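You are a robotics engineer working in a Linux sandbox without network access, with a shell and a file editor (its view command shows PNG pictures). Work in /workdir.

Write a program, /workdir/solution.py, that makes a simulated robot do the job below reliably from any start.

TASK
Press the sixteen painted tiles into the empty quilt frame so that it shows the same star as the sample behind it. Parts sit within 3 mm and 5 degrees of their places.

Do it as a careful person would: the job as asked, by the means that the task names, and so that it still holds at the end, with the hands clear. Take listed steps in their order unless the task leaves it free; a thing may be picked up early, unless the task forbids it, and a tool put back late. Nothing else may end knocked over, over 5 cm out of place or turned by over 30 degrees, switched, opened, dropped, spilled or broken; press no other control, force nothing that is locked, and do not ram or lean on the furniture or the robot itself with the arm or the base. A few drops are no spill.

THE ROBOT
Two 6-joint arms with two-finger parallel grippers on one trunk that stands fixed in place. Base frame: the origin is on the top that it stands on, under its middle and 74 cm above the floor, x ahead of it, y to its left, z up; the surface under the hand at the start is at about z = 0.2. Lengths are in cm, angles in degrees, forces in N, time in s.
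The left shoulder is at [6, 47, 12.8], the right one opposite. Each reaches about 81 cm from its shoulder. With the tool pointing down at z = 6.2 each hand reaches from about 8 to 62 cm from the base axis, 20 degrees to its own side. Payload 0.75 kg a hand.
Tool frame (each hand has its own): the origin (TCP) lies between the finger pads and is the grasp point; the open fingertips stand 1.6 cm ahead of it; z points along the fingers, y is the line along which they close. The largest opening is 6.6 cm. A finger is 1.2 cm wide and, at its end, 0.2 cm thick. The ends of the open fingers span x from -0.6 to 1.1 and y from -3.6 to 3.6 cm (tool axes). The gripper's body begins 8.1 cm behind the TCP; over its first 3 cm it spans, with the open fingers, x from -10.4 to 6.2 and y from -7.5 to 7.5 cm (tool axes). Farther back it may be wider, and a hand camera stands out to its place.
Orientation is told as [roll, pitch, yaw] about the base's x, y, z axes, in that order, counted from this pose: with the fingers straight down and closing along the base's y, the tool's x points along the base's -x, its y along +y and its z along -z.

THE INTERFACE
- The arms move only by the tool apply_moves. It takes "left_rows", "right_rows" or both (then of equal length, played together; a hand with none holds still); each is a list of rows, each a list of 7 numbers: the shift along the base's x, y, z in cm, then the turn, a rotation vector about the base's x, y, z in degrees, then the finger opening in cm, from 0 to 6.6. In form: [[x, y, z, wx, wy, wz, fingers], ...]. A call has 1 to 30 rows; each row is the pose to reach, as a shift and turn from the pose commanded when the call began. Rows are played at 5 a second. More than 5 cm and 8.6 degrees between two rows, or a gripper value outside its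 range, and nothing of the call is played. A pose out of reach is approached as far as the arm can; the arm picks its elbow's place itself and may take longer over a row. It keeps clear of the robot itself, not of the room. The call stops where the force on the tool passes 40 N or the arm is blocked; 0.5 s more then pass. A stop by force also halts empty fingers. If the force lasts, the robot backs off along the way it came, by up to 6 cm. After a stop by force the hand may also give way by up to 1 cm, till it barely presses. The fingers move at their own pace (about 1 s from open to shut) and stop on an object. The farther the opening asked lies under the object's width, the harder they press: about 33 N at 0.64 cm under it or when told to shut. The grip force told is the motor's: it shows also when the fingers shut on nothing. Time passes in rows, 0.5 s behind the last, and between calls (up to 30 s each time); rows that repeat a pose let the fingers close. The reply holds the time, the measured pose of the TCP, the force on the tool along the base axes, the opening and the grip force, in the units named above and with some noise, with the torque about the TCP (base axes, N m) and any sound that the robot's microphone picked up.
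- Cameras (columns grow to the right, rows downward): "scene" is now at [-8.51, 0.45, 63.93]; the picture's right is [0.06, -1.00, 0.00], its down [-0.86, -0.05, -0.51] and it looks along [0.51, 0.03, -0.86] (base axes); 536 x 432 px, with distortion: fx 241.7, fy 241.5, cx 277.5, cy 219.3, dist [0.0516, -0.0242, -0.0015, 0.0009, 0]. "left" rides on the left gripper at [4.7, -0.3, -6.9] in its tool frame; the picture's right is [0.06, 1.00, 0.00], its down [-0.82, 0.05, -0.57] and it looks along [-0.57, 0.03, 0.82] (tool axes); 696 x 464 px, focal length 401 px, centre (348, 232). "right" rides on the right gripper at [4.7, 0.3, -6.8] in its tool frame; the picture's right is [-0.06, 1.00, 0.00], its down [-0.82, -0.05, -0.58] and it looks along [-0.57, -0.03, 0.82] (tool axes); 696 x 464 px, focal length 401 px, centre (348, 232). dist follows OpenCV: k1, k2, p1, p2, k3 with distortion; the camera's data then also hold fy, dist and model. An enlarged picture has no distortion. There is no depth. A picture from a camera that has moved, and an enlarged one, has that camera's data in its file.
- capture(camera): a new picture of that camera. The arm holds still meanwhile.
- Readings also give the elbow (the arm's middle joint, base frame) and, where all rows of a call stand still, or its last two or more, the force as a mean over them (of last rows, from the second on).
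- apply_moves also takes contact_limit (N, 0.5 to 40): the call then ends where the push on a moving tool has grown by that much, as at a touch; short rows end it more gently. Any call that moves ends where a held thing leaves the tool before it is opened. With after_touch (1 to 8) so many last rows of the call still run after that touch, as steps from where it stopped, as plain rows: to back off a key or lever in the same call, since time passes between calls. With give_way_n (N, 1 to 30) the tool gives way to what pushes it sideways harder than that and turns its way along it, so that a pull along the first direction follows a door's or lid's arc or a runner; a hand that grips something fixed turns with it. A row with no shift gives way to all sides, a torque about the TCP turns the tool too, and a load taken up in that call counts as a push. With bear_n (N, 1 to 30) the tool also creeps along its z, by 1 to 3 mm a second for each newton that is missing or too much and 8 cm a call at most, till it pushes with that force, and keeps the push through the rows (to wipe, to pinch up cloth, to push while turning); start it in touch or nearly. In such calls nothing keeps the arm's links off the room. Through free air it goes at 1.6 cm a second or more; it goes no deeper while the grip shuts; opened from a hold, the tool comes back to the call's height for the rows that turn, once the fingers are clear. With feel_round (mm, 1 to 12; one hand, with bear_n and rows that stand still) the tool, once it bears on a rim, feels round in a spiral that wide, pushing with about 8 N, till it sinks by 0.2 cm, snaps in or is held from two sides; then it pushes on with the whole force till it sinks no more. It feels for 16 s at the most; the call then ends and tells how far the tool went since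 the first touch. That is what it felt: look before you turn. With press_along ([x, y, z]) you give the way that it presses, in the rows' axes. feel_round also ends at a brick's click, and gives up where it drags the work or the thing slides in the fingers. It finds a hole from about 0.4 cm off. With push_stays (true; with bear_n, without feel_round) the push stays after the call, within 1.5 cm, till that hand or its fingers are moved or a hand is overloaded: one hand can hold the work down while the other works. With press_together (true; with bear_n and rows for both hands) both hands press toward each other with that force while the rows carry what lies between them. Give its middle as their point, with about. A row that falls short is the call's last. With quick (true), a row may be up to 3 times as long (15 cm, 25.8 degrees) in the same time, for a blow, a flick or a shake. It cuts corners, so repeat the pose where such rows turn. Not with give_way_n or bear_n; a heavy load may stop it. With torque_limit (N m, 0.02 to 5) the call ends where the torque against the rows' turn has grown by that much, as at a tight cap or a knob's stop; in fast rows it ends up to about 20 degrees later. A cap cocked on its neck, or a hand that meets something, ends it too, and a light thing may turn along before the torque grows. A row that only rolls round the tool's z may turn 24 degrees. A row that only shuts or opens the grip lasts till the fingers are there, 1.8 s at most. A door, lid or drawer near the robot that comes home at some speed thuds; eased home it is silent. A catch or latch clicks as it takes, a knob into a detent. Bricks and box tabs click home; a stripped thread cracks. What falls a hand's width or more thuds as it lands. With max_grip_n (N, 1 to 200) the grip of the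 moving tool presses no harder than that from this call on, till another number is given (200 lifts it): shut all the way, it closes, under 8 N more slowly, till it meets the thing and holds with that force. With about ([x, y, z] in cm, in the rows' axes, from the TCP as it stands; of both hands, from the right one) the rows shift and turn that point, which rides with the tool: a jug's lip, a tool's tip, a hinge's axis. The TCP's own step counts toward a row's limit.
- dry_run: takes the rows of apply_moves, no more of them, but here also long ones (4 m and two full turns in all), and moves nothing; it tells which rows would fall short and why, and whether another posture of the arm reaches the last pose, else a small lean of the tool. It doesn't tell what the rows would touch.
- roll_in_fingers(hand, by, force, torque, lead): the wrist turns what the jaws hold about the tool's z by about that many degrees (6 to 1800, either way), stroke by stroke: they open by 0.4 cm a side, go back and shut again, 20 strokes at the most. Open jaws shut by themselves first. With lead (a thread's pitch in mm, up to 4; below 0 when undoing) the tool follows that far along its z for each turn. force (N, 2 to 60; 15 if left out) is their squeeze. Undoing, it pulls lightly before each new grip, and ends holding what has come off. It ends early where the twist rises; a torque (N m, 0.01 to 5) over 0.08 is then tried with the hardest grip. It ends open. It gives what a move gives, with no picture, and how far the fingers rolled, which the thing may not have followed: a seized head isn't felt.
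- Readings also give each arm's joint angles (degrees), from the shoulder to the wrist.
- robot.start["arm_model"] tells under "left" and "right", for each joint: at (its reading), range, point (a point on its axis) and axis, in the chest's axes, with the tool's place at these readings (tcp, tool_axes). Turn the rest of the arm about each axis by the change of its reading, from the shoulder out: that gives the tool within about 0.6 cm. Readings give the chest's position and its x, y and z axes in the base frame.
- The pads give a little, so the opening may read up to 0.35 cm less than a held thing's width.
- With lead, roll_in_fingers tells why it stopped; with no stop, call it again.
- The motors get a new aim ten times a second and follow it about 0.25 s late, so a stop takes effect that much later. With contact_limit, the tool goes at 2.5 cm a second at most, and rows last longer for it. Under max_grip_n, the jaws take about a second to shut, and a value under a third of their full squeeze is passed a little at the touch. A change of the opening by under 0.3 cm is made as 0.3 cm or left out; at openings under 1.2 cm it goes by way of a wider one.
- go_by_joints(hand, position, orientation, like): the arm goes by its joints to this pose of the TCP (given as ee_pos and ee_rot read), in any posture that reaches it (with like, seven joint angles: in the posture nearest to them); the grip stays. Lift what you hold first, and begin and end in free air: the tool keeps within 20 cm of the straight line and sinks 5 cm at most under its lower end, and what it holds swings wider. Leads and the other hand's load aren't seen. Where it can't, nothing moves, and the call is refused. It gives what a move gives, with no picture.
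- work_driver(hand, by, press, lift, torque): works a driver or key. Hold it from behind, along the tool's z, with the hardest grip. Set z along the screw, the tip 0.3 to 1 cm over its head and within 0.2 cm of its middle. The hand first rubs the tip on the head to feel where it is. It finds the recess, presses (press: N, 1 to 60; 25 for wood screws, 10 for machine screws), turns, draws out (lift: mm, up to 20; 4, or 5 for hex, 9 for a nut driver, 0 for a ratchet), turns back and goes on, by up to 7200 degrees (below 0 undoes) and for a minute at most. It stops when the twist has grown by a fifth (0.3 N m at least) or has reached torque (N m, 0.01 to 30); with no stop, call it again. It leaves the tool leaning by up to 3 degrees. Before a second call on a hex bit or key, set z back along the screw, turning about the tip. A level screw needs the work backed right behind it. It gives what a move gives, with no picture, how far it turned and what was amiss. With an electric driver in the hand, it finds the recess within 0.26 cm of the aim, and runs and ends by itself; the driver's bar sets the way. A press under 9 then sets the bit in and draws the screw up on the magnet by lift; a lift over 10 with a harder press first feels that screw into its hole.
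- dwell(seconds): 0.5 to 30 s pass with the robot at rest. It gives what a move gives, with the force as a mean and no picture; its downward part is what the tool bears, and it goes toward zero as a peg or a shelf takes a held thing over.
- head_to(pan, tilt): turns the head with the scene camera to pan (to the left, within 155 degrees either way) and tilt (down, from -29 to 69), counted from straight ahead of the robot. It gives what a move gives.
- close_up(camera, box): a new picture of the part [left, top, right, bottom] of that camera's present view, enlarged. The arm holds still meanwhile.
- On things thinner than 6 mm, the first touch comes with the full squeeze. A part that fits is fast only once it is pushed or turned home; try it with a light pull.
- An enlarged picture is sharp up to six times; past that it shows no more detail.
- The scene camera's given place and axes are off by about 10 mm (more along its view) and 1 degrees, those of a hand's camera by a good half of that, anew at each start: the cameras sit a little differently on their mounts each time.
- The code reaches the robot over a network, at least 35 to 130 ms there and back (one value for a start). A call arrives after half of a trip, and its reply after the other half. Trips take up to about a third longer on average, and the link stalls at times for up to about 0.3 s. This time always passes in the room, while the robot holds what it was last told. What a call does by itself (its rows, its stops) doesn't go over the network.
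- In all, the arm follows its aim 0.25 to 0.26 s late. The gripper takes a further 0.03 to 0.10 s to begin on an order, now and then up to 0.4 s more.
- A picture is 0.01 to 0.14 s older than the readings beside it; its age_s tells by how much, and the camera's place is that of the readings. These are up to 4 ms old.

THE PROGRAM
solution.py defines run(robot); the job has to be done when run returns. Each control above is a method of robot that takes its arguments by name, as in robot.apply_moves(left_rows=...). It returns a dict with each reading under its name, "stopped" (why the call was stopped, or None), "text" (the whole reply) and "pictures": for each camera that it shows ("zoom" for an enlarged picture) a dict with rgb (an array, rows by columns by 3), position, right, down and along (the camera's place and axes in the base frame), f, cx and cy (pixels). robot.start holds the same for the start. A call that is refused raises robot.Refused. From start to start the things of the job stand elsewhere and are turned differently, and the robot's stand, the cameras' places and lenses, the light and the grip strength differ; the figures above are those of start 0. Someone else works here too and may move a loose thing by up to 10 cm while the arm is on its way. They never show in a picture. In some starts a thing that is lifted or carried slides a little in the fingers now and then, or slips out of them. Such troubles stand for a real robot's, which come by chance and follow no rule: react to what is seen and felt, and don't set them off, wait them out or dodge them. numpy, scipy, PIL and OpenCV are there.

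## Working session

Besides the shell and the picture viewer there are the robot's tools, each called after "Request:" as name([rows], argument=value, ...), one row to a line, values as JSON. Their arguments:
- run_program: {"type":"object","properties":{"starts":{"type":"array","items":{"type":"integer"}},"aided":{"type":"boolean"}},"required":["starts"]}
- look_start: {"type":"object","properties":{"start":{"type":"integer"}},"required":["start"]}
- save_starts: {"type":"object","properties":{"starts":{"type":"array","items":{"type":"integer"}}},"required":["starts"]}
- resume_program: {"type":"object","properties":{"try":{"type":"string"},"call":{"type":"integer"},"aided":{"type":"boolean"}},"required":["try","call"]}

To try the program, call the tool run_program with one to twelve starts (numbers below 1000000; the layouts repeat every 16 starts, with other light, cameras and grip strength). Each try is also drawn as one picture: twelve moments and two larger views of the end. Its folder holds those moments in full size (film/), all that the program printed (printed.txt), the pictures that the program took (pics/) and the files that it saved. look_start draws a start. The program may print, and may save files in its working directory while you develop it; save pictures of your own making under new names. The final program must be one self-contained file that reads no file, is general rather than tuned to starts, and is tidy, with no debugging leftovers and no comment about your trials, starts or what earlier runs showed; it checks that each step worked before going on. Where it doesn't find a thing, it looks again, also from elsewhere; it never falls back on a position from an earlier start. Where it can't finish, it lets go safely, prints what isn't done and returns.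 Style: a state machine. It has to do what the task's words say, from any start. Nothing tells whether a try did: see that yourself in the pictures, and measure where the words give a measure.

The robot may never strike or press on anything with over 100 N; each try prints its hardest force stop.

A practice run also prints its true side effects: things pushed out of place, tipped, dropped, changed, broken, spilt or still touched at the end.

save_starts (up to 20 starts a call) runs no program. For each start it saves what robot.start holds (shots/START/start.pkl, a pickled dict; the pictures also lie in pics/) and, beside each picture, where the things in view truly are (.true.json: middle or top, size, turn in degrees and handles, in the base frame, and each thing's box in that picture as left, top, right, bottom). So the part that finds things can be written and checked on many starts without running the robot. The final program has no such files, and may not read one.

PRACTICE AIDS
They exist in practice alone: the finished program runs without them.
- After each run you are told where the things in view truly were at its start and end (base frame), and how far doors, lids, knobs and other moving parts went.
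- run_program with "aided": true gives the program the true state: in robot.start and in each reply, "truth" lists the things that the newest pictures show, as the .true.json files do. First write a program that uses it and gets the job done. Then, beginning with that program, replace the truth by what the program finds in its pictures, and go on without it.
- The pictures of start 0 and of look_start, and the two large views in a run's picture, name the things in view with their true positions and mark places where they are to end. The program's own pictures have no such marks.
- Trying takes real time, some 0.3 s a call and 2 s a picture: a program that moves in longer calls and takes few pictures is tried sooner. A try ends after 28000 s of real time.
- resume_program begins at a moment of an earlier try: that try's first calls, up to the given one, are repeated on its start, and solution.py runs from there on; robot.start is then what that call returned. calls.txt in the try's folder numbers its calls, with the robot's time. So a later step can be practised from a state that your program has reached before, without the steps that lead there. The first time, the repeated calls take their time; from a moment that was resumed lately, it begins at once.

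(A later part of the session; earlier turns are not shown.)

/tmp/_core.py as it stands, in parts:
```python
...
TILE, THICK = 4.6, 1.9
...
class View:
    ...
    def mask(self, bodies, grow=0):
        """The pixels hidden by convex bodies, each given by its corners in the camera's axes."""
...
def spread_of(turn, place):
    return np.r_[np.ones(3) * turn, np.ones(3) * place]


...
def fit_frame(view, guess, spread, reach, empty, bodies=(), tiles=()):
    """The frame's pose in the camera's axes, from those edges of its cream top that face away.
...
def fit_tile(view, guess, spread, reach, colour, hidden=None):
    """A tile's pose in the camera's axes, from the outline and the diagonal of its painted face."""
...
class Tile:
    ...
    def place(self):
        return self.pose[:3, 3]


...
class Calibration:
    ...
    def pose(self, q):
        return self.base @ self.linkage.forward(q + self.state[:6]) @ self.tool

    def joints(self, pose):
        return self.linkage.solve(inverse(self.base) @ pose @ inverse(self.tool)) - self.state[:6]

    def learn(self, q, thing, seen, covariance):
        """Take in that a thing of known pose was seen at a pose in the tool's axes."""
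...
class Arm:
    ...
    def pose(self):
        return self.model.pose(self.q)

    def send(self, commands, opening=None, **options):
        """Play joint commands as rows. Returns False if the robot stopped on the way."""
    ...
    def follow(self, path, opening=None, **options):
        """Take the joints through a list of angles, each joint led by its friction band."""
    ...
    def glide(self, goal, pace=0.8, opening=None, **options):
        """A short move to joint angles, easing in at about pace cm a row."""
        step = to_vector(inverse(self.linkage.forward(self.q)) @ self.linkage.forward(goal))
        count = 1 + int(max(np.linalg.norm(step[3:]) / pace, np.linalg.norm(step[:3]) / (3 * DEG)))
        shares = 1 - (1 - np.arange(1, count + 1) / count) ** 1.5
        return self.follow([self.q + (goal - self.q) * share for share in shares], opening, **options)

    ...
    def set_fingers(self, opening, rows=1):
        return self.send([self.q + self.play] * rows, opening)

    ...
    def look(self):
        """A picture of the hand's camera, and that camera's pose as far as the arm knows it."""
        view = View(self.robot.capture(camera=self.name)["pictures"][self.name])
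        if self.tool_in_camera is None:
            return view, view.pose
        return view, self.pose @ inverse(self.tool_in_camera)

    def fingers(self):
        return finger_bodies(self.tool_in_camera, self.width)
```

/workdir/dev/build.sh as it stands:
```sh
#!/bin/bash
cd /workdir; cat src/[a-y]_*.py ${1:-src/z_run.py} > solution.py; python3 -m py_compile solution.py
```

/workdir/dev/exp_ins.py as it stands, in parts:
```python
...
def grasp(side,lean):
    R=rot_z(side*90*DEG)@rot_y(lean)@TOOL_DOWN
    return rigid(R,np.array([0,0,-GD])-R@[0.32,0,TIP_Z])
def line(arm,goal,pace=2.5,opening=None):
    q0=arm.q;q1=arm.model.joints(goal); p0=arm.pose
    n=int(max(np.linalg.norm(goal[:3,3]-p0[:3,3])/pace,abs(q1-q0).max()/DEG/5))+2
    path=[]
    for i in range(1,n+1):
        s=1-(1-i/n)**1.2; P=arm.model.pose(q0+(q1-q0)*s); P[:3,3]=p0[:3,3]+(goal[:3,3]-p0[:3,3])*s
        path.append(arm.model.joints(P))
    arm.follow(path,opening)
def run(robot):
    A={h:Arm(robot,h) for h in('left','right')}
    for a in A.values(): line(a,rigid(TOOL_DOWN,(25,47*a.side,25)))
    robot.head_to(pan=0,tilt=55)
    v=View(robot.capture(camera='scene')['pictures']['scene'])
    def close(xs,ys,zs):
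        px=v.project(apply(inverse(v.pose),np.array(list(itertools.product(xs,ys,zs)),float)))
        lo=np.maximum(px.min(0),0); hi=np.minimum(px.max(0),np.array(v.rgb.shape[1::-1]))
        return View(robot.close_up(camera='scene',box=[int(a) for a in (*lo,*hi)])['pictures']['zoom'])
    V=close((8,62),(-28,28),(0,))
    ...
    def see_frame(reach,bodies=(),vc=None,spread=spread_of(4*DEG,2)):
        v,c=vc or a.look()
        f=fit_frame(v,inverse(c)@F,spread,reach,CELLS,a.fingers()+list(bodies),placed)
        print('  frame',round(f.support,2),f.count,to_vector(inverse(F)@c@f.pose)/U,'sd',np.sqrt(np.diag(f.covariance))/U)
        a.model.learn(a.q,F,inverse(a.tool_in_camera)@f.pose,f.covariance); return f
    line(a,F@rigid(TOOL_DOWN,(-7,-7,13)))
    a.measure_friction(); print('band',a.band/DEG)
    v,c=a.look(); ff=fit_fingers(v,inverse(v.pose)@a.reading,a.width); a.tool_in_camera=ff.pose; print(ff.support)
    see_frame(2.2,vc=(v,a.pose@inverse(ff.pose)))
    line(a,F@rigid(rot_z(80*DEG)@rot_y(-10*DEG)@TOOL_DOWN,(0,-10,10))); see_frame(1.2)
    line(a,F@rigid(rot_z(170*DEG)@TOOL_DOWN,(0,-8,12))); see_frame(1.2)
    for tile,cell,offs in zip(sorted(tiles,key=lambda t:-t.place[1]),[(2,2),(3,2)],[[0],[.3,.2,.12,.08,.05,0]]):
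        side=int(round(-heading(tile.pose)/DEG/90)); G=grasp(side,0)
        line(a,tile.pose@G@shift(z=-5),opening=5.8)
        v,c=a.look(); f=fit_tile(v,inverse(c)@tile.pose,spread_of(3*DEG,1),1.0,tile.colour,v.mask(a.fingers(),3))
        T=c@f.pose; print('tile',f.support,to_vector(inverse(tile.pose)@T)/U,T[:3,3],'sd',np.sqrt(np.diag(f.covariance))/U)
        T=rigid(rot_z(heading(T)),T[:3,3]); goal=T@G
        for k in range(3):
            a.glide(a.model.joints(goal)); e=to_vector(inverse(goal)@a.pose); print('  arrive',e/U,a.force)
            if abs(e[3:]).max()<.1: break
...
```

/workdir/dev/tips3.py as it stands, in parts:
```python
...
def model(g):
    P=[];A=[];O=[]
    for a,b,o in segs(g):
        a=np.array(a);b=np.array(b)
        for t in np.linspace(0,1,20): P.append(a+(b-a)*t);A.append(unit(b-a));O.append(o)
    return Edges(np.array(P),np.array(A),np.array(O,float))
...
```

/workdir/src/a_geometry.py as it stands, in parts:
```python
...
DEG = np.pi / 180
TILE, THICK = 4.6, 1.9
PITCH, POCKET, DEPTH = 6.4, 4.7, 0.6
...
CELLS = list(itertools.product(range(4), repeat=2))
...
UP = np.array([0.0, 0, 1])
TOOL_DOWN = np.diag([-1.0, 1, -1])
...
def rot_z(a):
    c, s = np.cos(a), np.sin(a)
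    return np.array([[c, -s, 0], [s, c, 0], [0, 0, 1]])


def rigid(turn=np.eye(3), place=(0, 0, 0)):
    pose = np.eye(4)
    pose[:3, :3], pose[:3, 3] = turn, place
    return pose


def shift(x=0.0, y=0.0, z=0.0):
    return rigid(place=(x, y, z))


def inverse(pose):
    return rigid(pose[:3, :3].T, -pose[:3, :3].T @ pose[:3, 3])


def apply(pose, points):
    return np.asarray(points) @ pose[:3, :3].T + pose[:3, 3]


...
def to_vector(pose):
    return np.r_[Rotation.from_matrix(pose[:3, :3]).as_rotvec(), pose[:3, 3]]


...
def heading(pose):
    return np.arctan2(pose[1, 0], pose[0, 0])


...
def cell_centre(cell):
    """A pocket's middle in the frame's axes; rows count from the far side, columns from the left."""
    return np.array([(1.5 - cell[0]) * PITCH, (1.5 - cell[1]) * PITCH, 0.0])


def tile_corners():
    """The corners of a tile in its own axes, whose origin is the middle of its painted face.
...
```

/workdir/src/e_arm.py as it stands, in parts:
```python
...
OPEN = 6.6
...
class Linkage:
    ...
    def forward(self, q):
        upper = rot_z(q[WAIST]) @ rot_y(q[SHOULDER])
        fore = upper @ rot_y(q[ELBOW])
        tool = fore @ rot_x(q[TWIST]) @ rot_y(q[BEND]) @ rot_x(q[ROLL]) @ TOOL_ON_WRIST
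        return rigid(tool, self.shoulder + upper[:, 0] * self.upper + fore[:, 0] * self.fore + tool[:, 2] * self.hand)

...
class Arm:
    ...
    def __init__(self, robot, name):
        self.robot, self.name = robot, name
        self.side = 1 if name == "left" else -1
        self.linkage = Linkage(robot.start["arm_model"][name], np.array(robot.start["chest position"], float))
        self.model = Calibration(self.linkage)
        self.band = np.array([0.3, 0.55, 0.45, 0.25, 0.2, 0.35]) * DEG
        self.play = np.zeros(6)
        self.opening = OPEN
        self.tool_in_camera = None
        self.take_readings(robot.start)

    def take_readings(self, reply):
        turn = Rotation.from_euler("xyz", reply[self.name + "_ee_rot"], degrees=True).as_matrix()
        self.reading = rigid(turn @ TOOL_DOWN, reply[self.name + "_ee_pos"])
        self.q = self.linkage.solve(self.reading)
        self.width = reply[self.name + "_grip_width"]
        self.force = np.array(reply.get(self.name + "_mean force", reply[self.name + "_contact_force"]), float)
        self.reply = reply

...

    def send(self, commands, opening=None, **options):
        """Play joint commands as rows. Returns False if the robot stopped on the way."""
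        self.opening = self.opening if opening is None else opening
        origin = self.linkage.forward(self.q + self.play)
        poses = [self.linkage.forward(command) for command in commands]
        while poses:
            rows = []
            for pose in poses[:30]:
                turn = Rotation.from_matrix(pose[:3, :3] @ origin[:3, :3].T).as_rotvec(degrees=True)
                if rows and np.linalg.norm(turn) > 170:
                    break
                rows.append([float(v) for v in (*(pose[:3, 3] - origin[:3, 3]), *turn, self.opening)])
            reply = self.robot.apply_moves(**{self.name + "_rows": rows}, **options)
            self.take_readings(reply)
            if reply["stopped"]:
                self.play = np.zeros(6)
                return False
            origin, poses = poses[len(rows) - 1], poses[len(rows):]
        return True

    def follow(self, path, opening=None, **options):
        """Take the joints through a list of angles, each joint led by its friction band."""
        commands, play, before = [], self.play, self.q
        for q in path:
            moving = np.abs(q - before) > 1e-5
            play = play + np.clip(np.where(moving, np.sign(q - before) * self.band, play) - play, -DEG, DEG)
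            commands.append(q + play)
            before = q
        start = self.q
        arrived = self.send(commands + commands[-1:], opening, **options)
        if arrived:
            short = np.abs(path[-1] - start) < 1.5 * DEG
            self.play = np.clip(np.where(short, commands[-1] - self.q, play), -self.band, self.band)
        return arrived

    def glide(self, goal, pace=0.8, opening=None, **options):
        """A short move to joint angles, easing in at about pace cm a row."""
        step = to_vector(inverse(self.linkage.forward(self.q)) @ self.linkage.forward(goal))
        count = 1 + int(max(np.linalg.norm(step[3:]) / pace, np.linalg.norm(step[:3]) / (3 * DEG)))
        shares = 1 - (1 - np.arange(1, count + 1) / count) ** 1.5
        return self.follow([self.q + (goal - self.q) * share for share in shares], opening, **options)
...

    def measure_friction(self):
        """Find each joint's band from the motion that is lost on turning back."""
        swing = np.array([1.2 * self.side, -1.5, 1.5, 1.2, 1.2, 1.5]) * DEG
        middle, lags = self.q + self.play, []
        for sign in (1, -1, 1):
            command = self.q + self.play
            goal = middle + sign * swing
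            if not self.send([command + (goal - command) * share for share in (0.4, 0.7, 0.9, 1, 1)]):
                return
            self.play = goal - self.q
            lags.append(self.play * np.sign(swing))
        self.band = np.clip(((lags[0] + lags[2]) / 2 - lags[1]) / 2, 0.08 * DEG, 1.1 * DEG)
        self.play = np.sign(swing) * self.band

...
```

```bash
cd /workdir && sed -i 's/^PITCH, POCKET, DEPTH = .*/PITCH, POCKET, DEPTH = 6.4, 4.7, 0.9/; s/^FRAME_TOP = .*/FRAME_TOP = 1.8/' src/a_geometry.py && python3 - <<'E'
s=open('dev/exp_ins.py').read()
head=s[:s.index("    for tile,cell,offs")].replace('GD=0.85','GD=0.7')
body='''    def extra(): return [l for l in a.reply['text'].split('\\n') if not l.startswith(('left','right_','chest','head','time','right joints'))]
    for tile,cell,lean in zip(sorted(tiles,key=lambda t:-t.place[1]),[(2,2),(1,1)],[0,-18*DEG]):
        side=int(round((90*DEG*(lean!=0)-heading(tile.pose))/DEG/90)); G=grasp(side,lean)
        line(a,tile.pose@G@shift(z=-5),opening=5.8)
        v,c=a.look(); f=fit_tile(v,inverse(c)@tile.pose,spread_of(3*DEG,1),1.0,tile.colour,v.mask(a.fingers(),3))
        T=c@f.pose; print('tile',f.support,T[:3,3])
        T=rigid(rot_z(heading(T)),T[:3,3]); goal=T@G
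        for k in range(3):
            a.glide(a.model.joints(goal)); e=to_vector(inverse(goal)@a.pose)
            if abs(e[3:]).max()<.1: break
        a.set_fingers(0.); print('  closed',e/U,a.width)
        a.glide(a.model.joints(shift(z=5)@a.pose))
        P=F@rigid(place=cell_centre(cell))@rigid(rot_z((-side+(lean!=0))*90*DEG)); H=inverse(G)
        W=rigid(F[:3,:3],P[:3,3]); Q=inverse(W)@P
        def measure():
            v,c=a.look(); f=fit_tile(v,a.tool_in_camera@H,spread_of(5*DEG,.5),.5,tile.colour,v.mask(a.fingers(),0))
            h=inverse(a.tool_in_camera)@f.pose
            ff=fit_frame(v,inverse(c)@F,spread_of(1*DEG,.3),.6,CELLS,a.fingers()+[apply(f.pose,tile_corners())],placed)
            a.model.learn(a.q,F,inverse(a.tool_in_camera)@ff.pose,ff.covariance)
            print('   held',round(f.support,2),to_vector(G@h)/U,'seen',to_vector(inverse(ff.pose@inverse(F)@W)@f.pose@shift(z=-THICK)@inverse(Q))/U,ff.count)
            return h
        def state(): return to_vector(inverse(W)@a.pose@H@shift(z=-THICK)@inverse(Q))
        def at(x,y,z,tilt=np.eye(3)): return a.model.joints(W@rigid(tilt,(x,y,z))@Q@shift(z=THICK)@inverse(H))
        line(a,P@shift(z=THICK+3)@G); print('q',a.q/DEG)
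        H=measure()
        for off in [(0,0),(.2,0),(-.2,.2),(0,-.3),(.3,.3)]:
            a.glide(at(*off,1.0)); a.glide(at(*off,.3),pace=.3); s0=state()
            t=a.reply['time']
            a.send([a.q+a.play]*3,bear_n=10,feel_round=4,press_along=[0,0,-1]); a.play=np.zeros(6)
            print(' feel',off,s0/U,'->',state()/U,a.force,round(a.reply['time']-t,1),extra())
            a.glide(a.model.joints(shift(z=2.5)@a.pose)); H=measure()
        for d in [(1,1),(-1,1),(1,-1),(-1,-1)]:
            d=np.array(d,float); R=Rotation.from_rotvec(np.cross(UP,[*d,0])*4.5*DEG).as_matrix()
            a.glide(at(*(-.3*d),1.0,R)); a.glide(at(*(-.3*d),.4,R),pace=.3); s0=state()
            a.glide(at(*(-.3*d),-.4,R),pace=.2); s1=state(); f1=a.force
            a.follow([at(*(k*d),z,R) for k,z in((-.2,-.45),(-.1,-.5),(0,-.55),(.1,-.6),(.2,-.7),(.3,-.8))]); s2=state(); f2=a.force
            a.glide(at(*(.2*d),-1.2),pace=.2); s3=state()
            print(' tilt',d,s0/U,'\\n    touch',s1/U,f1,'\\n    slid',s2/U,f2,'\\n    level',s3/U,a.force,extra())
            H=measure()
            if s3[5]<-.5:
                a.glide(at(*(.7*d),-.9),pace=.2); print('    pushed',state()/U,a.force); H=measure()
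                a.glide(at(0,0,-.9),pace=.2)
            a.glide(a.model.joints(shift(z=2.5)@a.pose)); print('    up',state()/U,a.force,extra())
        a.glide(at(0,0,1.0)); a.glide(at(0,0,.3),pace=.3)
        a.send([a.q+a.play]*3,bear_n=10,feel_round=4,press_along=[0,0,-1]); a.play=np.zeros(6); print(' last',state()/U,a.force)
        a.send([a.q]*3); print(' rest',state()/U,a.force)
        a.set_fingers(5.4); print('  opened',state()/U,a.force)
        a.glide(a.model.joints(shift(z=4.5)@a.pose))
        v,c=a.look(); placed.append(inverse(F)@P@shift(z=THICK-DEPTH)); ff=see_frame(.6,vc=(v,c))
        f=fit_tile(v,ff.pose@placed[-1],spread_of(5*DEG,.5),.5,tile.colour,v.mask(a.fingers(),3))
        print('  placed',f.support,to_vector(inverse(ff.pose@placed[-1])@f.pose)/U)
    line(a,rigid(TOOL_DOWN,(25,-47,25)))
'''
open('dev/exp_ins2.py','w').write(head+body)
E
dev/build.sh dev/exp_ins2.py
```

```text
(no output)
```

Request:
run_program(starts=[0])

```text
start 0: the program ran to its end; ended at 418 s after 155 calls; force stops 0; side effects: none; picture: runs/008_start0/film.png
truly, at the start (base frame, cm): green and cream tile middle [15.5, 12.4, 1.0], turned -68.0 degrees; green and cream tile middle [25.3, -36.3, 1.0], turned -96.0 degrees; green and cream tile middle [41.4, 32.9, 1.0], turned 66.0 degrees; green and cream tile middle [32.0, 31.7, 1.0], turned -90.0 degrees; red and cream tile middle [22.6, -25.7, 1.0], turned -41.0 degrees; red and cream tile middle [41.3, -18.5, 1.0], turned -17.0 degrees; red and cream tile middle [20.1, 27.7, 1.0], turned -114.0 degrees; red and cream tile middle [28.8, 19.3, 1.0], turned -170.0 degrees; red and cream tile middle [35.7, 43.4, 1.0], turned -62.0 degrees; red and cream tile middle [46.3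, 23.5, 1.0], turned 143.0 degrees; red and cream tile middle [42.4, -33.7, 1.0], turned 178.0 degrees; red and cream tile middle [32.7, -18.9, 1.0], turned 164.0 degrees; blue and yellow tile middle [33.9, -28.9, 1.0], turned 84.0 degrees; blue and yellow tile middle [28.2, 39.7, 1.0], turned -81.0 degrees; blue and yellow tile middle [49.7, -23.0, 1.0], turned -56.0 degrees; blue and yellow tile middle [20.5, -15.8, 1.0], turned 50.0 degrees
truly, at the end (base frame, cm): green and cream tile middle [15.5, 12.4, 1.0], turned -68.0 degrees; green and cream tile middle [25.3, -36.3, 1.0], turned -96.0 degrees; green and cream tile middle [41.4, 32.9, 1.0], turned 66.0 degrees; green and cream tile middle [32.0, 31.7, 1.0], turned -90.0 degrees; red and cream tile middle [22.6, -25.7, 1.0], turned -41.0 degrees; red and cream tile middle [38.5, 6.8, 2.6], turned 1.0 degrees; red and cream tile middle [20.1, 27.7, 1.0], turned -114.0 degrees; red and cream tile middle [28.8, 19.3, 1.0], turned -170.0 degrees; red and cream tile middle [35.7, 43.4, 1.0], turned -62.0 degrees; red and cream tile middle [46.3, 23.5, 1.0], turned 143.0 degrees; red and cream tile middle [42.4, -33.7, 1.0], turned 178.0 degrees; red and cream tile middle [32.7, -18.9, 1.0], turned 164.0 degrees; blue and yellow tile middle [33.9, -28.9, 1.0], turned 84.0 degrees; blue and yellow tile middle [28.2, 39.7, 1.0], turned -81.0 degrees; blue and yellow tile middle [49.7, -23.0, 1.0], turned -56.0 degrees; blue and yellow tile middle [32.8, -0.2, 1.9], turned 90.0 degrees
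0.67 -0.22] [-1.29  2.36 10.04] 14.8 ['the right tool went since the first touch: [0.66, -0.65, -0.12]']
   held 0.58 [ 1.34 -1.71  1.07 -0.04  0.07  0.77] seen [-1.4   1.58  3.57  1.34 -1.84  0.32] 89
 feel (0.3, 0.3) [-0.19 -0.01 -0.14  0.33  0.2   0.37] -> [ 3.15 -2.09  4.5   0.28  0.61 -0.29] [1.04 0.5  9.77] 18.0 ['the right tool went since the first touch: [-0.28, 0.08, -0.17]']
   held 0.96 [ 2.23 -0.7   0.1  -0.03  0.39  1.03] seen [-0.47 -1.55  3.    0.18 -0.6  -0.  ] 80
 tilt [1. 1.] [-5.03  4.99 -0.67  0.11 -0.86  0.27] 
    touch [-3.86  4.05 -0.19  0.13 -0.4   0.23] [11.7 14.8  5.6] 
    slid [-3.56  3.87  0.05  0.35  0.3   0.22] [-2.5 -4.   9.1] 
    level [ 1.03 -0.68  0.03  0.4   0.34  0.04] [ 4.   3.1 10.2] []
   held 0.95 [ 2.2  -0.76  0.14 -0.03  0.39  1.02] seen [ 1.01 -0.59  0.04  0.39  0.4   0.02] 85
    up [-0.55  0.53  0.35 -0.32  0.24  0.88] [ -9.8 -15.6  -2. ] []
 tilt [-1.  1.] [-4.37 -4.53  0.45  0.   -0.03  0.33] 
    touch [-4.09 -4.68 -0.05  0.37 -0.08 -0.1 ] [ 1.1  2.9 10. ] 
    slid [-4.   -5.2  -0.64  0.41  0.07 -0.16] [ 5.1  4.6 13.2] 
    level [ 0.96 -1.26 -0.4   0.41  0.2  -0.01] [ 6.2  8.1 14.4] []
   held 0.91 [ 1.65  0.09 -0.48 -0.02  0.42  1.06] seen [ 1.52 -2.08 -1.03  0.45  0.23  0.03] 85
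    up [-0.48 -0.6  -0.23 -0.8   0.11  0.63] [-3.8 -6.8 -4.6] []
 tilt [ 1. -1.] [ 4.52  4.75  0.04 -0.36  0.26  0.05] 
    touch [ 4.71  4.74  0.23 -0.34  0.27 -0.04] [3.7 3.2 9.4] 
    slid [ 5.79  4.07  0.63 -0.21  0.41 -0.02] [ 9.1 12.9  7.3] 
    level [ 1.42 -0.27  0.69 -0.12  0.42  0.16] [-11.8 -14.6  12. ] []
   held 0.9 [ 2.04 -0.02 -0.44 -0.02  0.39  1.06] seen [ 0.93 -0.15  0.65 -0.11  0.41  0.13] 87
    up [-1.28 -0.12  0.52  0.21 -0.44  0.68] [-7.1 -7.9 -3.8] []
 tilt [-1. -1.] [ 4.69 -4.54 -0.73  0.51  0.24  0.55] 
    touch [ 5.   -4.64 -0.45  0.37  0.29 -0.03] [-0.4 -1.2  3. ] 
    slid [ 5.74 -5.45 -0.22  0.3   0.1  -0.08] [14.6 20.1 -1. ] 
    level [ 1.19 -0.8  -0.41  0.15 -0.06  0.05] [ 6.3  6.7 11.4] []
   held 0.92 [ 1.93  0.03 -0.35 -0.02  0.38  1.05] seen [ 1.27 -0.9  -0.33  0.16 -0.02  0.07] 76
    up [-1.3   0.79 -0.07 -0.2  -1.03  0.33] [-0.5 -3.  -4.4] []
 last [ 2.01 -0.48  0.78 -0.68  0.51  0.17] [ 1.22  0.81 10.28]
 rest [ 2.01 -0.48  0.88 -0.68  0.5   0.17] [-6.31 -7.75  7.8 ]
  opened [ 2.12 -0.68  0.6  -0.36  0.34  0.15] [-1.11 -1.36  8.61]
  frame 0.9 131 [ 0.03 -0.01 -0.02 -0.01  0.02 -0.03] sd [0.07 0.1  0.07 0.01 0.01 0.01]
  placed 0.07349081364829395 [ 0.32 -0.48  0.81  0.3  -0.   -0.12]
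```

```bash
cd /workdir && cat runs/008_start0/printed.txt | cut -c1-220 | head -75
```

```text
band [0.28 0.61 0.43 0.08 0.18 0.36]
0.8478260869565217
  frame 1.0 392 [-3.55 -1.82  1.47  0.13 -0.92 -0.76] sd [0.1  0.06 0.04 0.01 0.01 0.01]
  frame 1.0 441 [ 0.56  0.04 -0.04 -0.02  0.22  0.12] sd [0.04 0.05 0.04 0.01 0.01 0.01]
  frame 1.0 262 [-0.08  0.1  -0.    0.01 -0.02  0.04] sd [0.11 0.09 0.06 0.01 0.01 0.02]
tile 0.8031496062992126 [ 21.28 -16.08   1.95]
  closed [ 0.02 -0.06 -0.17  0.09 -0.06 -0.1 ] 4.47
q [ 60.2  -34.17  41.11  -2.54  86.09  58.96]
   held 0.87 [ 0.08  0.29 -0.09  0.03  0.14 -0.2 ] seen [-0.02  1.13 -0.23  0.03  0.1   2.06] 202
 feel (0, 0) [-0.22  0.1  -0.06 -0.01 -0.12  0.15] -> [ 0.05 -0.75 -1.09  0.14 -0.04 -1.18] [ 0.81 -1.91 10.22] 18.0 ['the right tool went since the first touch: [0.02, -0.01, -0.34]']
   held 0.81 [-0.22  0.52  0.4   0.02  0.16  0.13] seen [-0.51  0.81  0.98 -1.68  0.69  0.17] 128
 feel (0.2, 0) [ 0.3  -0.16 -0.22  0.3   0.11  0.3 ] -> [ 3.9  -1.92  0.26  0.28  0.01 -0.58] [1.14 4.44 9.75] 18.1 ['the right tool went since the first touch: [-0.14, -0.33, -0.38]', 'stopped in row 3 (right hand): it 
   held 0.83 [ 6.44 -1.08 -0.41 -0.    0.04  0.28] seen [ 1.82 -8.04 -0.48  0.16 -0.08  1.52] 185
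 feel (-0.2, 0.2) [ 0.18 -0.08 -0.01 -0.18  0.31  0.32] -> [ 0.96 -0.32 -0.05 -0.27 -0.01 -0.6 ] [ 0.6   0.28 10.34] 17.4 ['the right tool went since the first touch: [-0.1, -0.35, -0.53]']
   held 0.83 [-4.22 -0.42  0.26  0.01  0.18  0.48] seen [ 0.12 11.24  1.36 -1.14 -0.13  0.46] 104
 feel (0, -0.3) [-0.12  0.07  0.37 -0.18 -0.16  0.33] -> [ 1.36 -0.91 -0.34  0.18 -0.05 -0.52] [ 1.    1.11 10.03] 18.3 ['the right tool went since the first touch: [0.15, -0.03, -0.26]']
   held 0.83 [-8.33  0.05  0.85  0.03  0.25  0.47] seen [ 0.74  4.66  0.84 -0.94  0.21  0.22] 171
 feel (0.3, 0.3) [ 0.22 -0.43  0.34 -0.14  0.6   0.46] -> [ 1.09 -1.88 -1.43 -0.81  1.07 -0.34] [ 4.91  0.58 10.22] 17.5 ['the right tool went since the first touch: [-0.81, 0.39, -0.23]']
   held 0.83 [-10.5    1.3    1.     0.04   0.41   0.7 ] seen [ 0.49  2.4  -0.09 -2.45  1.09  0.48] 191
 tilt [1. 1.] [-4.38  4.71  0.3  -0.48 -0.17  0.39] 
    touch [-4.37  4.25 -0.17 -0.26 -0.21 -0.07] [2.  6.7 8.4] 
    slid [-5.37  4.73 -0.12 -0.14 -0.16 -0.09] [-15.9 -26.2  11.4] 
    level [-0.61 -0.13  0.32  0.15 -0.15 -0.33] [-3.9 -4.5 20.7] []
   held 0.85 [-9.34 -0.26  0.42  0.    0.35  0.81] seen [-2.04 -1.29 -0.36  0.11 -0.15 -0.25] 144
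    up [-1.22 -1.27 -0.63  0.42  0.48  0.6 ] [-4.5 -7.4 -3.6] []
 tilt [-1.  1.] [-4.75 -4.57  0.04  0.25 -0.37  0.29] 
    touch [-4.27 -4.57  0.1   0.18 -0.38 -0.11] [1.3 5.9 6.8] 
    slid [-4.77 -4.84 -0.21  0.19 -0.25 -0.24] [ -5.1 -13.7  11.6] 
    level [-0.61 -0.85  0.06  0.13 -0.16 -0.18] [-0.8 -0.3 16.5] []
   held 0.89 [-10.24  -0.4    0.45   0.     0.37   0.85] seen [-0.73  0.13  0.13  0.12 -0.16 -0.15] 144
    up [-0.09  1.31  0.03 -0.64  0.52  0.78] [-0.5 -0.5 -5.9] []
 tilt [ 1. -1.] [ 4.78  4.61  0.28 -0.44  0.37  0.52] 
    touch [ 4.87  4.39  0.35 -0.34  0.32 -0.05] [1.2 4.3 8. ] 
    slid [ 5.66  4.27  0.44 -0.32  0.34 -0.03] [ 3.2 11.4  6.8] 
    level [ 1.11 -0.04  0.38 -0.08  0.16 -0.14] [ -9.6 -12.7  13.4] []
   held 0.91 [-11.4   -0.11   0.51   0.01   0.39   0.87] seen [ 1.41  1.14  0.47 -0.1   0.13 -0.12] 146
    up [-0.75  1.58  0.54  0.2  -0.63  0.36] [-0.9 -0.1 -6.1] []
 tilt [-1. -1.] [ 4.71 -4.25 -0.31  0.31  0.22  0.45] 
    touch [ 4.73 -4.35  0.06  0.28  0.32 -0.03] [0.7 0.  6.8] 
    slid [ 5.69 -5.54  0.47  0.13  0.17 -0.12] [ 7.9 14.3  1.3] 
    level [ 1.27 -0.98 -0.4   0.08  0.1  -0.14] [-2.4 -7.7  7.4] []
   held 0.95 [-13.4    0.66   0.73   0.03   0.43   0.88] seen [ 2.04  1.12  0.01  0.05  0.14 -0.12] 143
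    up [-0.9   2.71  0.4  -0.97 -0.53  0.41] [ 0.  -1.2 -5.7] []
 last [ 3.08 -1.42 -0.06  0.21  0.27 -0.13] [ 0.72  2.   10.29]
 rest [ 3.08 -1.42 -0.06  0.21  0.24 -0.13] [ 3.24 14.    9.71]
  opened [ 3.67 -1.72  0.38  0.23  0.51 -0.08] [1.95 9.74 6.04]
  frame 0.95 215 [ 0.05 -0.06  0.05 -0.    0.02 -0.01] sd [0.08 0.05 0.05 0.01 0.01 0.01]
  placed 0.4251968503937008 [-0.43 -0.05 -0.01  0.32  0.36  0.16]
tile 0.9921259842519685 [ 42.12 -18.46   1.89]
  closed [ 0.3  -0.   -0.22 -0.02 -0.02  0.1 ] 4.47
q [ 54.98 -22.7   20.98   7.46  78.92 -37.01]
   held 0.85 [-0.05 -0.37  0.17 -0.02  0.17  0.22] seen [-0.38  0.29 -0.29  0.34 -0.16  2.55] 101
 feel (0, 0) [ 0.07 -0.03  0.07  0.01  0.1   0.53] -> [ 3.02  0.05 -0.57 -0.01  0.18 -0.69] [2.01 1.31 9.03] 9.9 ['the right tool went since the first touch: [-0.1, -0.12, -0.52]', 'stopped in row 3 (right hand): it sank
   held 0.92 [ 0.55 -0.51  0.27 -0.03  0.19  0.27] seen [ 1.39  0.63 -0.26 -0.12  0.06  1.16] 106
 feel (0.2, 0) [-0.04 -0.01 -0.04  0.28  0.15 -0.01] -> [ 2.69 -1.7   3.93  0.49  0.45 -0.54] [ 0.71  0.48 10.42] 17.5 ['the right tool went since the first touch: [-0.1, -0.19, -0.47]']
   held 0.89 [ 2.43  0.51  0.32 -0.01  0.27  0.62] seen [-2.17 -0.86  4.08 -0.04 -0.8  -0.  ] 86
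 feel (-0.2, 0.2) [ 0.72 -0.55  0.15 -0.03  0.41  0.58] -> [ 3.75 -1.63  1.72 -0.    0.86 -0.24] [0.85 1.43 9.46] 18.8 ['the right tool went since the first touch: [-0.08, -0.06, -0.14]']
   held 0.95 [ 0.15 -0.29 -0.07 -0.02  0.38  0.71] seen [ 3.35 -0.14  1.15  0.28 -0.28  0.17] 80
 feel (0, -0.3) [ 0.01  0.21  0.04  0.01 -0.35  0.17] -> [ 2.58 -0.73  3.22  0.8  -0.67 -0.22] [-1.29  2.36 10.04] 14.8 ['the right tool went since the first touch: [0.66, -0.65, -0.12]']
   held 0.58 [ 1.34 -1.71  1.07 -0.04  0.07  0.77] seen [-1.4   1.58  3.57  1.34 -1.84  0.32] 89
 feel (0.3, 0.3) [-0.19 -0.01 -0.14  0.33  0.2   0.37] -> [ 3.15 -2.09  4.5   0.28  0.61 -0.29] [1.04 0.5  9.77] 18.0 ['the right tool went since the first touch: [-0.28, 0.08, -0.17]']
   held 0.96 [ 2.23 -0.7   0.1  -0.03  0.39  1.03] seen [-0.47 -1.55  3.    0.18 -0.6  -0.  ] 80
 tilt [1. 1.] [-5.03  4.99 -0.67  0.11 -0.86  0.27] 
    touch [-3.86  4.05 -0.19  0.13 -0.4   0.23] [11.7 14.8  5.6] 
    slid [-3.56  3.87  0.05  0.35  0.3   0.22] [-2.5 -4.   9.1] 
    level [ 1.03 -0.68  0.03  0.4   0.34  0.04] [ 4.   3.1 10.2] []
   held 0.95 [ 2.2  -0.76  0.14 -0.03  0.39  1.02] seen [ 1.01 -0.59  0.04  0.39  0.4   0.02] 85
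    up [-0.55  0.53  0.35 -0.32  0.24  0.88] [ -9.8 -15.6  -2. ] []
 tilt [-1.  1.] [-4.37 -4.53  0.45  0.   -0.03  0.33] 
    touch [-4.09 -4.68 -0.05  0.37 -0.08 -0.1 ] [ 1.1  2.9 10. ] 
    slid [-4.   -5.2  -0.64  0.41  0.07 -0.16] [ 5.1  4.6 13.2] 
    level [ 0.96 -1.26 -0.4   0.41  0.2  -0.01] [ 6.2  8.1 14.4] []
   held 0.91 [ 1.65  0.09 -0.48 -0.02  0.42  1.06] seen [ 1.52 -2.08 -1.03  0.45  0.23  0.03] 85
    up [-0.48 -0.6  -0.23 -0.8   0.11  0.63] [-3.8 -6.8 -4.6] []
 tilt [ 1. -1.] [ 4.52  4.75  0.04 -0.36  0.26  0.05] 
```

```bash
cd /workdir && python3 - <<'E'
s=open('src/e_arm.py').read()
s=s.replace('''        self.play = np.zeros(6)
        self.opening = OPEN
        self.tool_in_camera = None
        self.take_readings(robot.start)
''','''        self.opening = OPEN
        self.tool_in_camera = None
        self.take_readings(robot.start)
        self.aim, self.play = self.q, np.zeros(6)
''')
a=s.index('    def send(self'); b=s.index('    def measure_friction')
s=s[:a]+'''    def send(self, commands, opening=None, **options):
        """Play joint commands as rows. Returns False if the robot stopped on the way."""
        self.opening = self.opening if opening is None else opening
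        origin = self.linkage.forward(self.aim + self.play)
        poses = [self.linkage.forward(command) for command in commands]
        while poses:
            rows = []
            for pose in poses[:30]:
                turn = Rotation.from_matrix(pose[:3, :3] @ origin[:3, :3].T).as_rotvec(degrees=True)
                if rows and np.linalg.norm(turn) > 170:
                    break
                rows.append([float(v) for v in (*(pose[:3, 3] - origin[:3, 3]), *turn, self.opening)])
            reply = self.robot.apply_moves(**{self.name + "_rows": rows}, **options)
            self.take_readings(reply)
            if reply["stopped"]:
                self.aim, self.play = self.q, np.zeros(6)
                return False
            origin, poses = poses[len(rows) - 1], poses[len(rows):]
        return True

    def follow(self, path, opening=None, touching=False, **options):
        """Take the joints through a list of angles, each joint led by its friction band.

        When touching, the aim stays beyond where the hand has got to, so that it keeps pushing."""
        commands, play, before = [], self.play, self.aim
        for q in path:
            moving = np.abs(q - before) > 1e-5
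            play = play + np.clip(np.where(moving, np.sign(q - before) * self.band, play) - play, -DEG, DEG)
            commands.append(q + play)
            before = q
        start = self.q
        if not self.send(commands + commands[-1:], opening, **options):
            return False
        if touching:
            self.aim, self.play = path[-1], play
        else:
            short = np.abs(path[-1] - start) < 1.5 * DEG
            self.aim, self.play = self.q, np.clip(np.where(short, commands[-1] - self.q, play), -self.band, self.band)
        return True

    def glide(self, goal, pace=0.8, opening=None, **options):
        """A short move to joint angles, easing in at about pace cm a row."""
        step = to_vector(inverse(self.linkage.forward(self.aim)) @ self.linkage.forward(goal))
        count = 1 + int(max(np.linalg.norm(step[3:]) / pace, np.linalg.norm(step[:3]) / (3 * DEG)))
        shares = 1 - (1 - np.arange(1, count + 1) / count) ** 1.5
        return self.follow([self.aim + (goal - self.aim) * share for share in shares], opening, **options)

    def set_fingers(self, opening, rows=1):
        return self.send([self.aim + self.play] * rows, opening)

'''+s[b:]
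s=s.replace('''        middle, lags = self.q + self.play, []
        for sign in (1, -1, 1):
            command = self.q + self.play
''','''        middle, lags = self.aim + self.play, []
        for sign in (1, -1, 1):
            command = self.aim + self.play
''').replace('''            self.play = goal - self.q
            lags''','''            self.aim, self.play = self.q, goal - self.q
            lags''')
open('src/e_arm.py','w').write(s)

s=open('dev/exp_ins2.py').read()
s=s.replace('''def run(robot):
''','''LOG=[]
class Spy:
    def __init__(s,r): s.r=r; s.start=r.start
    def __getattr__(s,n):
        def f(**k):
            out=getattr(s.r,n)(**k)
            if n=='apply_moves': LOG.append((k,{a:b for a,b in out.items() if a!='pictures'}))
            return out
        return f
def run(robot):
    robot=Spy(robot)
''')
a=s.index("        for off in [(0,0)"); b=s.index("        a.set_fingers(5.4)")
s=s[:a]+'''        def lift(x,y):
            a.glide(at(x,y,.5),pace=.25,touching=True); a.glide(at(x,y,1.5)); print('    up',state()/U)
        def tilt(d,t): return Rotation.from_rotvec(np.cross(UP,[*d,0])*t*DEG).as_matrix()
        def corner(d,off,z,t):
            R=tilt(d,t); c=np.r_[d*TILE/2,0]; return at(*(c+np.r_[off*d,z]-R@c),R)
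        for n,d in enumerate([(1,1),(-1,1),(1,-1),(-1,-1)]*2):
            d=np.array(d,float)
            a.glide(corner(d,-.3,.5,6)); a.glide(corner(d,-.3,-.3,6),pace=.25); s0=state(); e0=to_vector(inverse(a.model.pose(corner(d,-.3,-.3,6)))@a.pose)
            a.follow([corner(d,k,-.3,6) for k in(-.2,-.1,0,.1,.2,.25)],touching=True); s1=state(); f1=a.force
            a.follow([corner(d,.25,-.3-k*.3,6*(1-k)) for k in np.linspace(.125,1,8)],touching=True); s2=state(); f2=a.force
            print(' tilt',d,s0/U,'err',e0/U,'\\n    slid',s1/U,f1,'\\n    level',s2/U,f2,extra())
            H=measure()
            if s2[5]<-.3 and n<4:
                a.glide(corner(d,.6,-.6,0),pace=.1,touching=True); print('    pushed',state()/U,a.force); H=measure()
            a.glide(at(0,0,-.6),pace=.1,touching=True)
            if n<7: lift(0,0); H=measure()
        a.glide(at(0,0,-2.5),pace=.25,touching=True); print(' press',state()/U,a.force); H=measure()
        a.glide(at(0,0,-.9),pace=.4,touching=True); print(' rest',state()/U,a.force)
'''+s[b:]+"    pickle.dump(LOG,open('log.pkl','wb'))\n"
open('dev/exp_ins3.py','w').write(s)
E
dev/build.sh dev/exp_ins3.py
```

```text
(no output)
```

Request:
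run_program(starts=[0])

```text
start 0: the program crashed; ended at 185 s after 119 calls; force stops 4, the hardest at 40 N; side effects: bq tile5 is still touched; picture: runs/009_start0/film.png
truly, at the start (base frame, cm): green and cream tile middle [15.5, 12.4, 1.0], turned -68.0 degrees; green and cream tile middle [25.3, -36.3, 1.0], turned -96.0 degrees; green and cream tile middle [41.4, 32.9, 1.0], turned 66.0 degrees; green and cream tile middle [32.0, 31.7, 1.0], turned -90.0 degrees; red and cream tile middle [22.6, -25.7, 1.0], turned -41.0 degrees; red and cream tile middle [41.3, -18.5, 1.0], turned -17.0 degrees; red and cream tile middle [20.1, 27.7, 1.0], turned -114.0 degrees; red and cream tile middle [28.8, 19.3, 1.0], turned -170.0 degrees; red and cream tile middle [35.7, 43.4, 1.0], turned -62.0 degrees; red and cream tile middle [46.3, 23.5, 1.0], turned 143.0 degrees; red and cream tile middle [42.4, -33.7, 1.0], turned 178.0 degrees; red and cream tile middle [32.7, -18.9, 1.0], turned 164.0 degrees; blue and yellow tile middle [33.9, -28.9, 1.0], turned 84.0 degrees; blue and yellow tile middle [28.2, 39.7, 1.0], turned -81.0 degrees; blue and yellow tile middle [49.7, -23.0, 1.0], turned -56.0 degrees; blue and yellow tile middle [20.5, -15.8, 1.0], turned 50.0 degrees
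truly, at the end (base frame, cm): green and cream tile middle [15.5, 12.4, 1.0], turned -68.0 degrees; green and cream tile middle [25.3, -36.3, 1.0], turned -96.0 degrees; green and cream tile middle [41.4, 32.9, 1.0], turned 66.0 degrees; green and cream tile middle [32.0, 31.7, 1.0], turned -90.0 degrees; red and cream tile middle [22.6, -25.7, 1.0], turned -41.0 degrees; red and cream tile middle [36.8, 3.0, 4.5], turned 2.0 degrees; red and cream tile middle [20.1, 27.7, 1.0], turned -114.0 degrees; red and cream tile middle [28.8, 19.3, 1.0], turned -170.0 degrees; red and cream tile middle [35.7, 43.4, 1.0], turned -62.0 degrees; red and cream tile middle [46.3, 23.5, 1.0], turned 143.0 degrees; red and cream tile middle [42.4, -33.7, 1.0], turned 178.0 degrees; red and cream tile middle [32.7, -18.9, 1.0], turned 164.0 degrees; blue and yellow tile middle [33.9, -28.9, 1.0], turned 84.0 degrees; blue and yellow tile middle [28.2, 39.7, 1.0], turned -81.0 degrees; blue and yellow tile middle [49.7, -23.0, 1.0], turned -56.0 degrees; blue and yellow tile middle [32.8, -0.2, 1.9], turned 90.0 degrees
0.02 -0.05  0.18] seen [ 0.89 -1.41 -0.07  0.08 -0.04 -0.42] 112
 press [ 0.48 -0.02 -0.02  0.12  0.02 -0.86] [-0.7 -1.1 20.3]
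   held 0.85 [ 1.19  0.15 -0.42  0.02 -0.04  0.19] seen [ 0.29  0.36  0.04  0.11  0.03 -0.87] 101
 rest [-0.15 -0.25  0.03  0.08 -0.   -0.83] [ 1.3 -0.9 -2.4]
  opened [-0.25 -0.24  0.03 -0.03  0.02 -0.81] [ 0.63 -0.67 -1.24]
  frame 0.94 235 [ 0.04  0.08  0.04 -0.03  0.04 -0.03] sd [0.07 0.04 0.04 0.01 0.01 0.01]
  placed 0.8976377952755905 [-0.76  0.74  0.11 -0.01  0.08 -0.05]
tile 1.0 [ 42.15 -18.52   1.86]
  closed [ 0.06  0.15 -0.72  0.01  0.   -0.09] 4.47
q [ 55.03 -22.85  21.11   7.66  79.19 -37.49]
   held 0.83 [-0.06 -0.39 -0.42 -0.03  0.03  0.09] seen [-0.46  0.4  -0.41  0.17 -0.03  2.49] 104
 tilt [1. 1.] [-6.23  6.36 -0.25 -1.08 -1.35  0.16] err [-0.29  0.21  0.35  0.11  0.14 -0.2 ] 
    slid [-5.56  5.58  0.52 -0.85 -1.14  0.47] [-3.1 -4.4  2.9] 
    level [-1.6   0.89  1.18  0.12  0.45  2.68] [ 1.2  1.4 -2.5] ['stops so far: 1, the hardest at 40 N', 'stopped in row 9 (right hand): the force on the tool passed its limit at 40 N (the readings are from after the stop); the commanded pose is now the measured one']
   held 0.93 [ 6.52 -0.64 -0.45 -0.04 -0.03  0.04] seen [-9.11  1.52  1.65  0.16  0.33  2.18] 87
    up [-12.07   6.8    3.34  -1.54  -1.57   1.93]
   held 0.92 [ 6.67  0.26 -1.36 -0.03 -0.02  0.05] seen [-12.24   5.66   2.71  -1.31  -1.35   2.09] 99
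Traceback (most recent call last):
  File "solution.py", line 816, in run
    a.follow([corner(d,k,-.3,6) for k in(-.2,-.1,0,.1,.2,.25)],touching=True); s1=state(); f1=a.force
    ~~~~~~~~^^^^^^^^^^^^^^^^^^^^^^^^^^^^^^^^^^^^^^^^^^^^^^^^^^^^^^^^^^^^^^^^^
  File "solution.py", line 689, in follow
    if not self.send(commands + commands[-1:], opening, **options):
           ~~~~~~~~~^^^^^^^^^^^^^^^^^^^^^^^^^^^^^^^^^^^^^^^^^^^^^^
  File "solution.py", line 670, in send
    reply = self.robot.apply_moves(**{self.name + "_rows": rows}, **options)
  File "solution.py", line 753, in f
    out=getattr(s.r,n)(**k)
Refused: row 1 steps farther than a row can; nothing moved
```

```bash
cd /workdir && sed -n 6,80p runs/009_start0/printed.txt | cut -c1-150
```

```text
tile 0.7716535433070866 [ 21.2  -16.03   1.9 ]
  closed [-0.12  0.23  0.37 -0.06  0.01  0.02] 4.47
q [ 60.12 -33.84  40.44  -2.54  86.78  58.75]
   held 0.79 [ 0.    0.32 -0.42  0.03 -0.04  0.19] seen [-0.28  1.38 -0.52 -0.11  0.06  2.5 ] 200
 tilt [1. 1.] [-5.37  5.75  0.19 -0.16 -0.03  0.21] err [-0.62 -0.27 -0.2  -0.1   0.21 -0.07] 
    slid [-6.67  6.34  0.14  0.14  0.02  0.03] [-13.5 -21.8  -1.4] 
    level [-0.62  0.41  0.01  0.16  0.04 -0.83] [ 8.6 14.1  0.7] []
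   held 0.9 [-0.01  0.31 -0.46  0.03 -0.04  0.19] seen [-0.62  0.48 -0.02  0.15  0.02 -0.83] 104
    pushed [-1.44  0.93 -0.05  0.16  0.01 -0.76] [-15.3 -24.4   2.4]
   held 0.86 [-0.02  0.31 -0.46  0.03 -0.04  0.19] seen [-1.42  0.99 -0.03  0.14  0.01 -0.78] 105
    up [-0.44  0.49  0.07 -0.22 -0.07  0.85]
   held 0.87 [ 0.1   0.22 -0.48  0.03 -0.04  0.19] seen [-0.49  0.36  0.04 -0.18 -0.05  0.88] 162
 tilt [-1.  1.] [-5.39 -6.25 -0.11  0.32 -0.07  0.39] err [-0.6  -0.25  0.15 -0.06  0.15 -0.23] 
    slid [-6.34 -6.01 -0.52  0.07 -0.15  0.22] [ -5.8 -17.    0.1] 
    level [-0.41 -0.03 -0.55  0.03  0.01 -0.27] [ 8.6 13.7  3.7] []
   held 0.86 [-0.2   0.3  -0.49  0.03 -0.04  0.19] seen [-0.26  0.28 -0.52  0.05  0.02 -0.27] 112
    up [-0.71  0.66 -0.16 -0.2  -0.19  0.89]
   held 0.87 [-0.08  0.26 -0.43  0.03 -0.04  0.2 ] seen [-0.71  0.56 -0.13 -0.19 -0.2   0.9 ] 162
 tilt [ 1. -1.] [ 6.57  5.9   0.05 -0.33  0.35  0.61] err [-0.57 -0.1  -0.08  0.1   0.09 -0.41] 
    slid [ 6.07  6.04  0.26  0.3  -0.25  0.33] [5.4 8.9 0. ] 
    level [ 0.28  0.07  0.15  0.44 -0.48 -0.13] [ -5.6 -13.4   5.2] []
   held 0.84 [-0.36  0.17 -0.49  0.02 -0.04  0.21] seen [ 0.24  0.35  0.1   0.4  -0.45 -0.15] 115
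    up [-0.93  0.98  0.42 -0.36 -0.28  0.63]
   held 0.86 [-0.92 -0.21 -0.49  0.02 -0.03  0.2 ] seen [-1.3   1.52  0.4  -0.35 -0.32  0.64] 110
 tilt [-1. -1.] [ 6.17 -6.49  0.04  0.33  0.34  0.57] err [-0.17 -0.49 -0.05 -0.08  0.1  -0.38] 
    slid [ 6.43 -6.61 -0.31  0.13 -0.03 -0.01] [12.  18.7 -4.4] 
    level [ 0.7  -0.31 -0.38 -0.04 -0.16 -0.03] [ -6.7 -11.1   3.7] []
   held 0.86 [ 0.92  0.36 -0.45  0.03 -0.04  0.18] seen [ 1.3  -2.08 -0.31 -0.03 -0.18 -0.06] 116
    up [-0.58  0.65 -0.13 -0.18 -0.07  0.97]
   held 0.81 [ 0.96  0.31 -0.41  0.03 -0.04  0.19] seen [-0.57  0.62 -0.15 -0.17 -0.07  0.99] 164
 tilt [1. 1.] [-6.05  5.81  0.29 -0.29 -0.2   0.15] err [ 0.07 -0.21 -0.28  0.02  0.08  0.02] 
    slid [-6.53  6.12  0.09  0.16  0.05  0.1 ] [-13.4 -20.8  -1.5] 
    level [-0.8   0.46  0.19  0.13 -0.   -0.83] [ 8.9 14.6  1. ] []
   held 0.85 [ 0.83  0.36 -0.43  0.03 -0.04  0.18] seen [-0.75  0.63  0.18  0.14  0.01 -0.82] 104
    up [-0.84  0.4   0.44 -0.22 -0.22  0.81]
   held 0.87 [ 0.97  0.32 -0.43  0.03 -0.04  0.19] seen [-0.85  0.22  0.44 -0.2  -0.21  0.83] 163
 tilt [-1.  1.] [-5.46 -6.42 -0.13  0.56 -0.15  0.49] err [-0.53 -0.42  0.18 -0.29  0.07 -0.3 ] 
    slid [-6.61 -5.98 -0.43  0.1  -0.11 -0.03] [ -3.3 -10.5  -0.4] 
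    level [-0.58 -0.11 -0.68  0.11  0.02 -0.83] [ 6.5 12.3  0.5] []
   held 0.89 [ 0.63  0.31 -0.44  0.03 -0.04  0.18] seen [-0.6   0.23 -0.68  0.11 -0.01 -0.83] 103
    up [-0.89  0.21 -0.01 -0.07 -0.27  0.67]
   held 0.85 [ 0.76  0.27 -0.44  0.02 -0.04  0.19] seen [-0.94  0.05 -0.03 -0.07 -0.3   0.69] 174
 tilt [ 1. -1.] [ 6.26  5.85 -0.02 -0.29  0.26  0.38] err [-0.26 -0.15 -0.    0.04 -0.01 -0.2 ] 
    slid [ 6.16  6.01  0.19  0.22 -0.16  0.41] [-1.4 -0.7 -2.8] 
    level [ 0.19 -0.37  0.47  0.26 -0.25 -0.09] [ -7.2 -14.6   2.6] []
   held 0.81 [ 0.6   0.17 -0.46  0.02 -0.04  0.19] seen [ 0.09 -0.17  0.53  0.24 -0.26 -0.15] 113
    up [-0.74  0.13  0.51 -0.07 -0.08  1.01]
   held 0.88 [ 0.59  0.18 -0.43  0.02 -0.04  0.19] seen [-0.66  0.14  0.53 -0.08 -0.07  1.05] 177
 tilt [-1. -1.] [ 6.52 -6.12 -0.27  0.24  0.28  0.63] err [-0.51 -0.14  0.29 -0.01  0.03 -0.45] 
    slid [ 6.04 -6.33 -0.05  0.12 -0.04 -0.11] [11.2 17.5 -3.4] 
    level [ 0.68 -0.54 -0.06  0.06 -0.07 -0.39] [-4.9 -7.9  1.1] []
   held 0.88 [ 1.55  0.39 -0.47  0.02 -0.05  0.18] seen [ 0.89 -1.41 -0.07  0.08 -0.04 -0.42] 112
 press [ 0.48 -0.02 -0.02  0.12  0.02 -0.86] [-0.7 -1.1 20.3]
   held 0.85 [ 1.19  0.15 -0.42  0.02 -0.04  0.19] seen [ 0.29  0.36  0.04  0.11  0.03 -0.87] 101
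 rest [-0.15 -0.25  0.03  0.08 -0.   -0.83] [ 1.3 -0.9 -2.4]
  opened [-0.25 -0.24  0.03 -0.03  0.02 -0.81] [ 0.63 -0.67 -1.24]
  frame 0.94 235 [ 0.04  0.08  0.04 -0.03  0.04 -0.03] sd [0.07 0.04 0.04 0.01 0.01 0.01]
  placed 0.8976377952755905 [-0.76  0.74  0.11 -0.01  0.08 -0.05]
tile 1.0 [ 42.15 -18.52   1.86]
  closed [ 0.06  0.15 -0.72  0.01  0.   -0.09] 4.47
q [ 55.03 -22.85  21.11   7.66  79.19 -37.49]
   held 0.83 [-0.06 -0.39 -0.42 -0.03  0.03  0.09] seen [-0.46  0.4  -0.41  0.17 -0.03  2.49] 104
 tilt [1. 1.] [-6.23  6.36 -0.25 -1.08 -1.35  0.16] err [-0.29  0.21  0.35  0.11  0.14 -0.2 ] 
    slid [-5.56  5.58  0.52 -0.85 -1.14  0.47] [-3.1 -4.4  2.9] 
    level [-1.6   0.89  1.18  0.12  0.45  2.68] [ 1.2  1.4 -2.5] ['stops so far: 1, the hardest at 40 N', 'stopped in row 9 (right hand): the force on
   held 0.93 [ 6.52 -0.64 -0.45 -0.04 -0.03  0.04] seen [-9.11  1.52  1.65  0.16  0.33  2.18] 87
    up [-12.07   6.8    3.34  -1.54  -1.57   1.93]
   held 0.92 [ 6.67  0.26 -1.36 -0.03 -0.02  0.05] seen [-12.24   5.66   2.71  -1.31  -1.35   2.09] 99
Traceback (most recent call last):
  File "solution.py", line 816, in run
    a.follow([corner(d,k,-.3,6) for k in(-.2,-.1,0,.1,.2,.25)],touching=True); s1=state(); f1=a.force
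```

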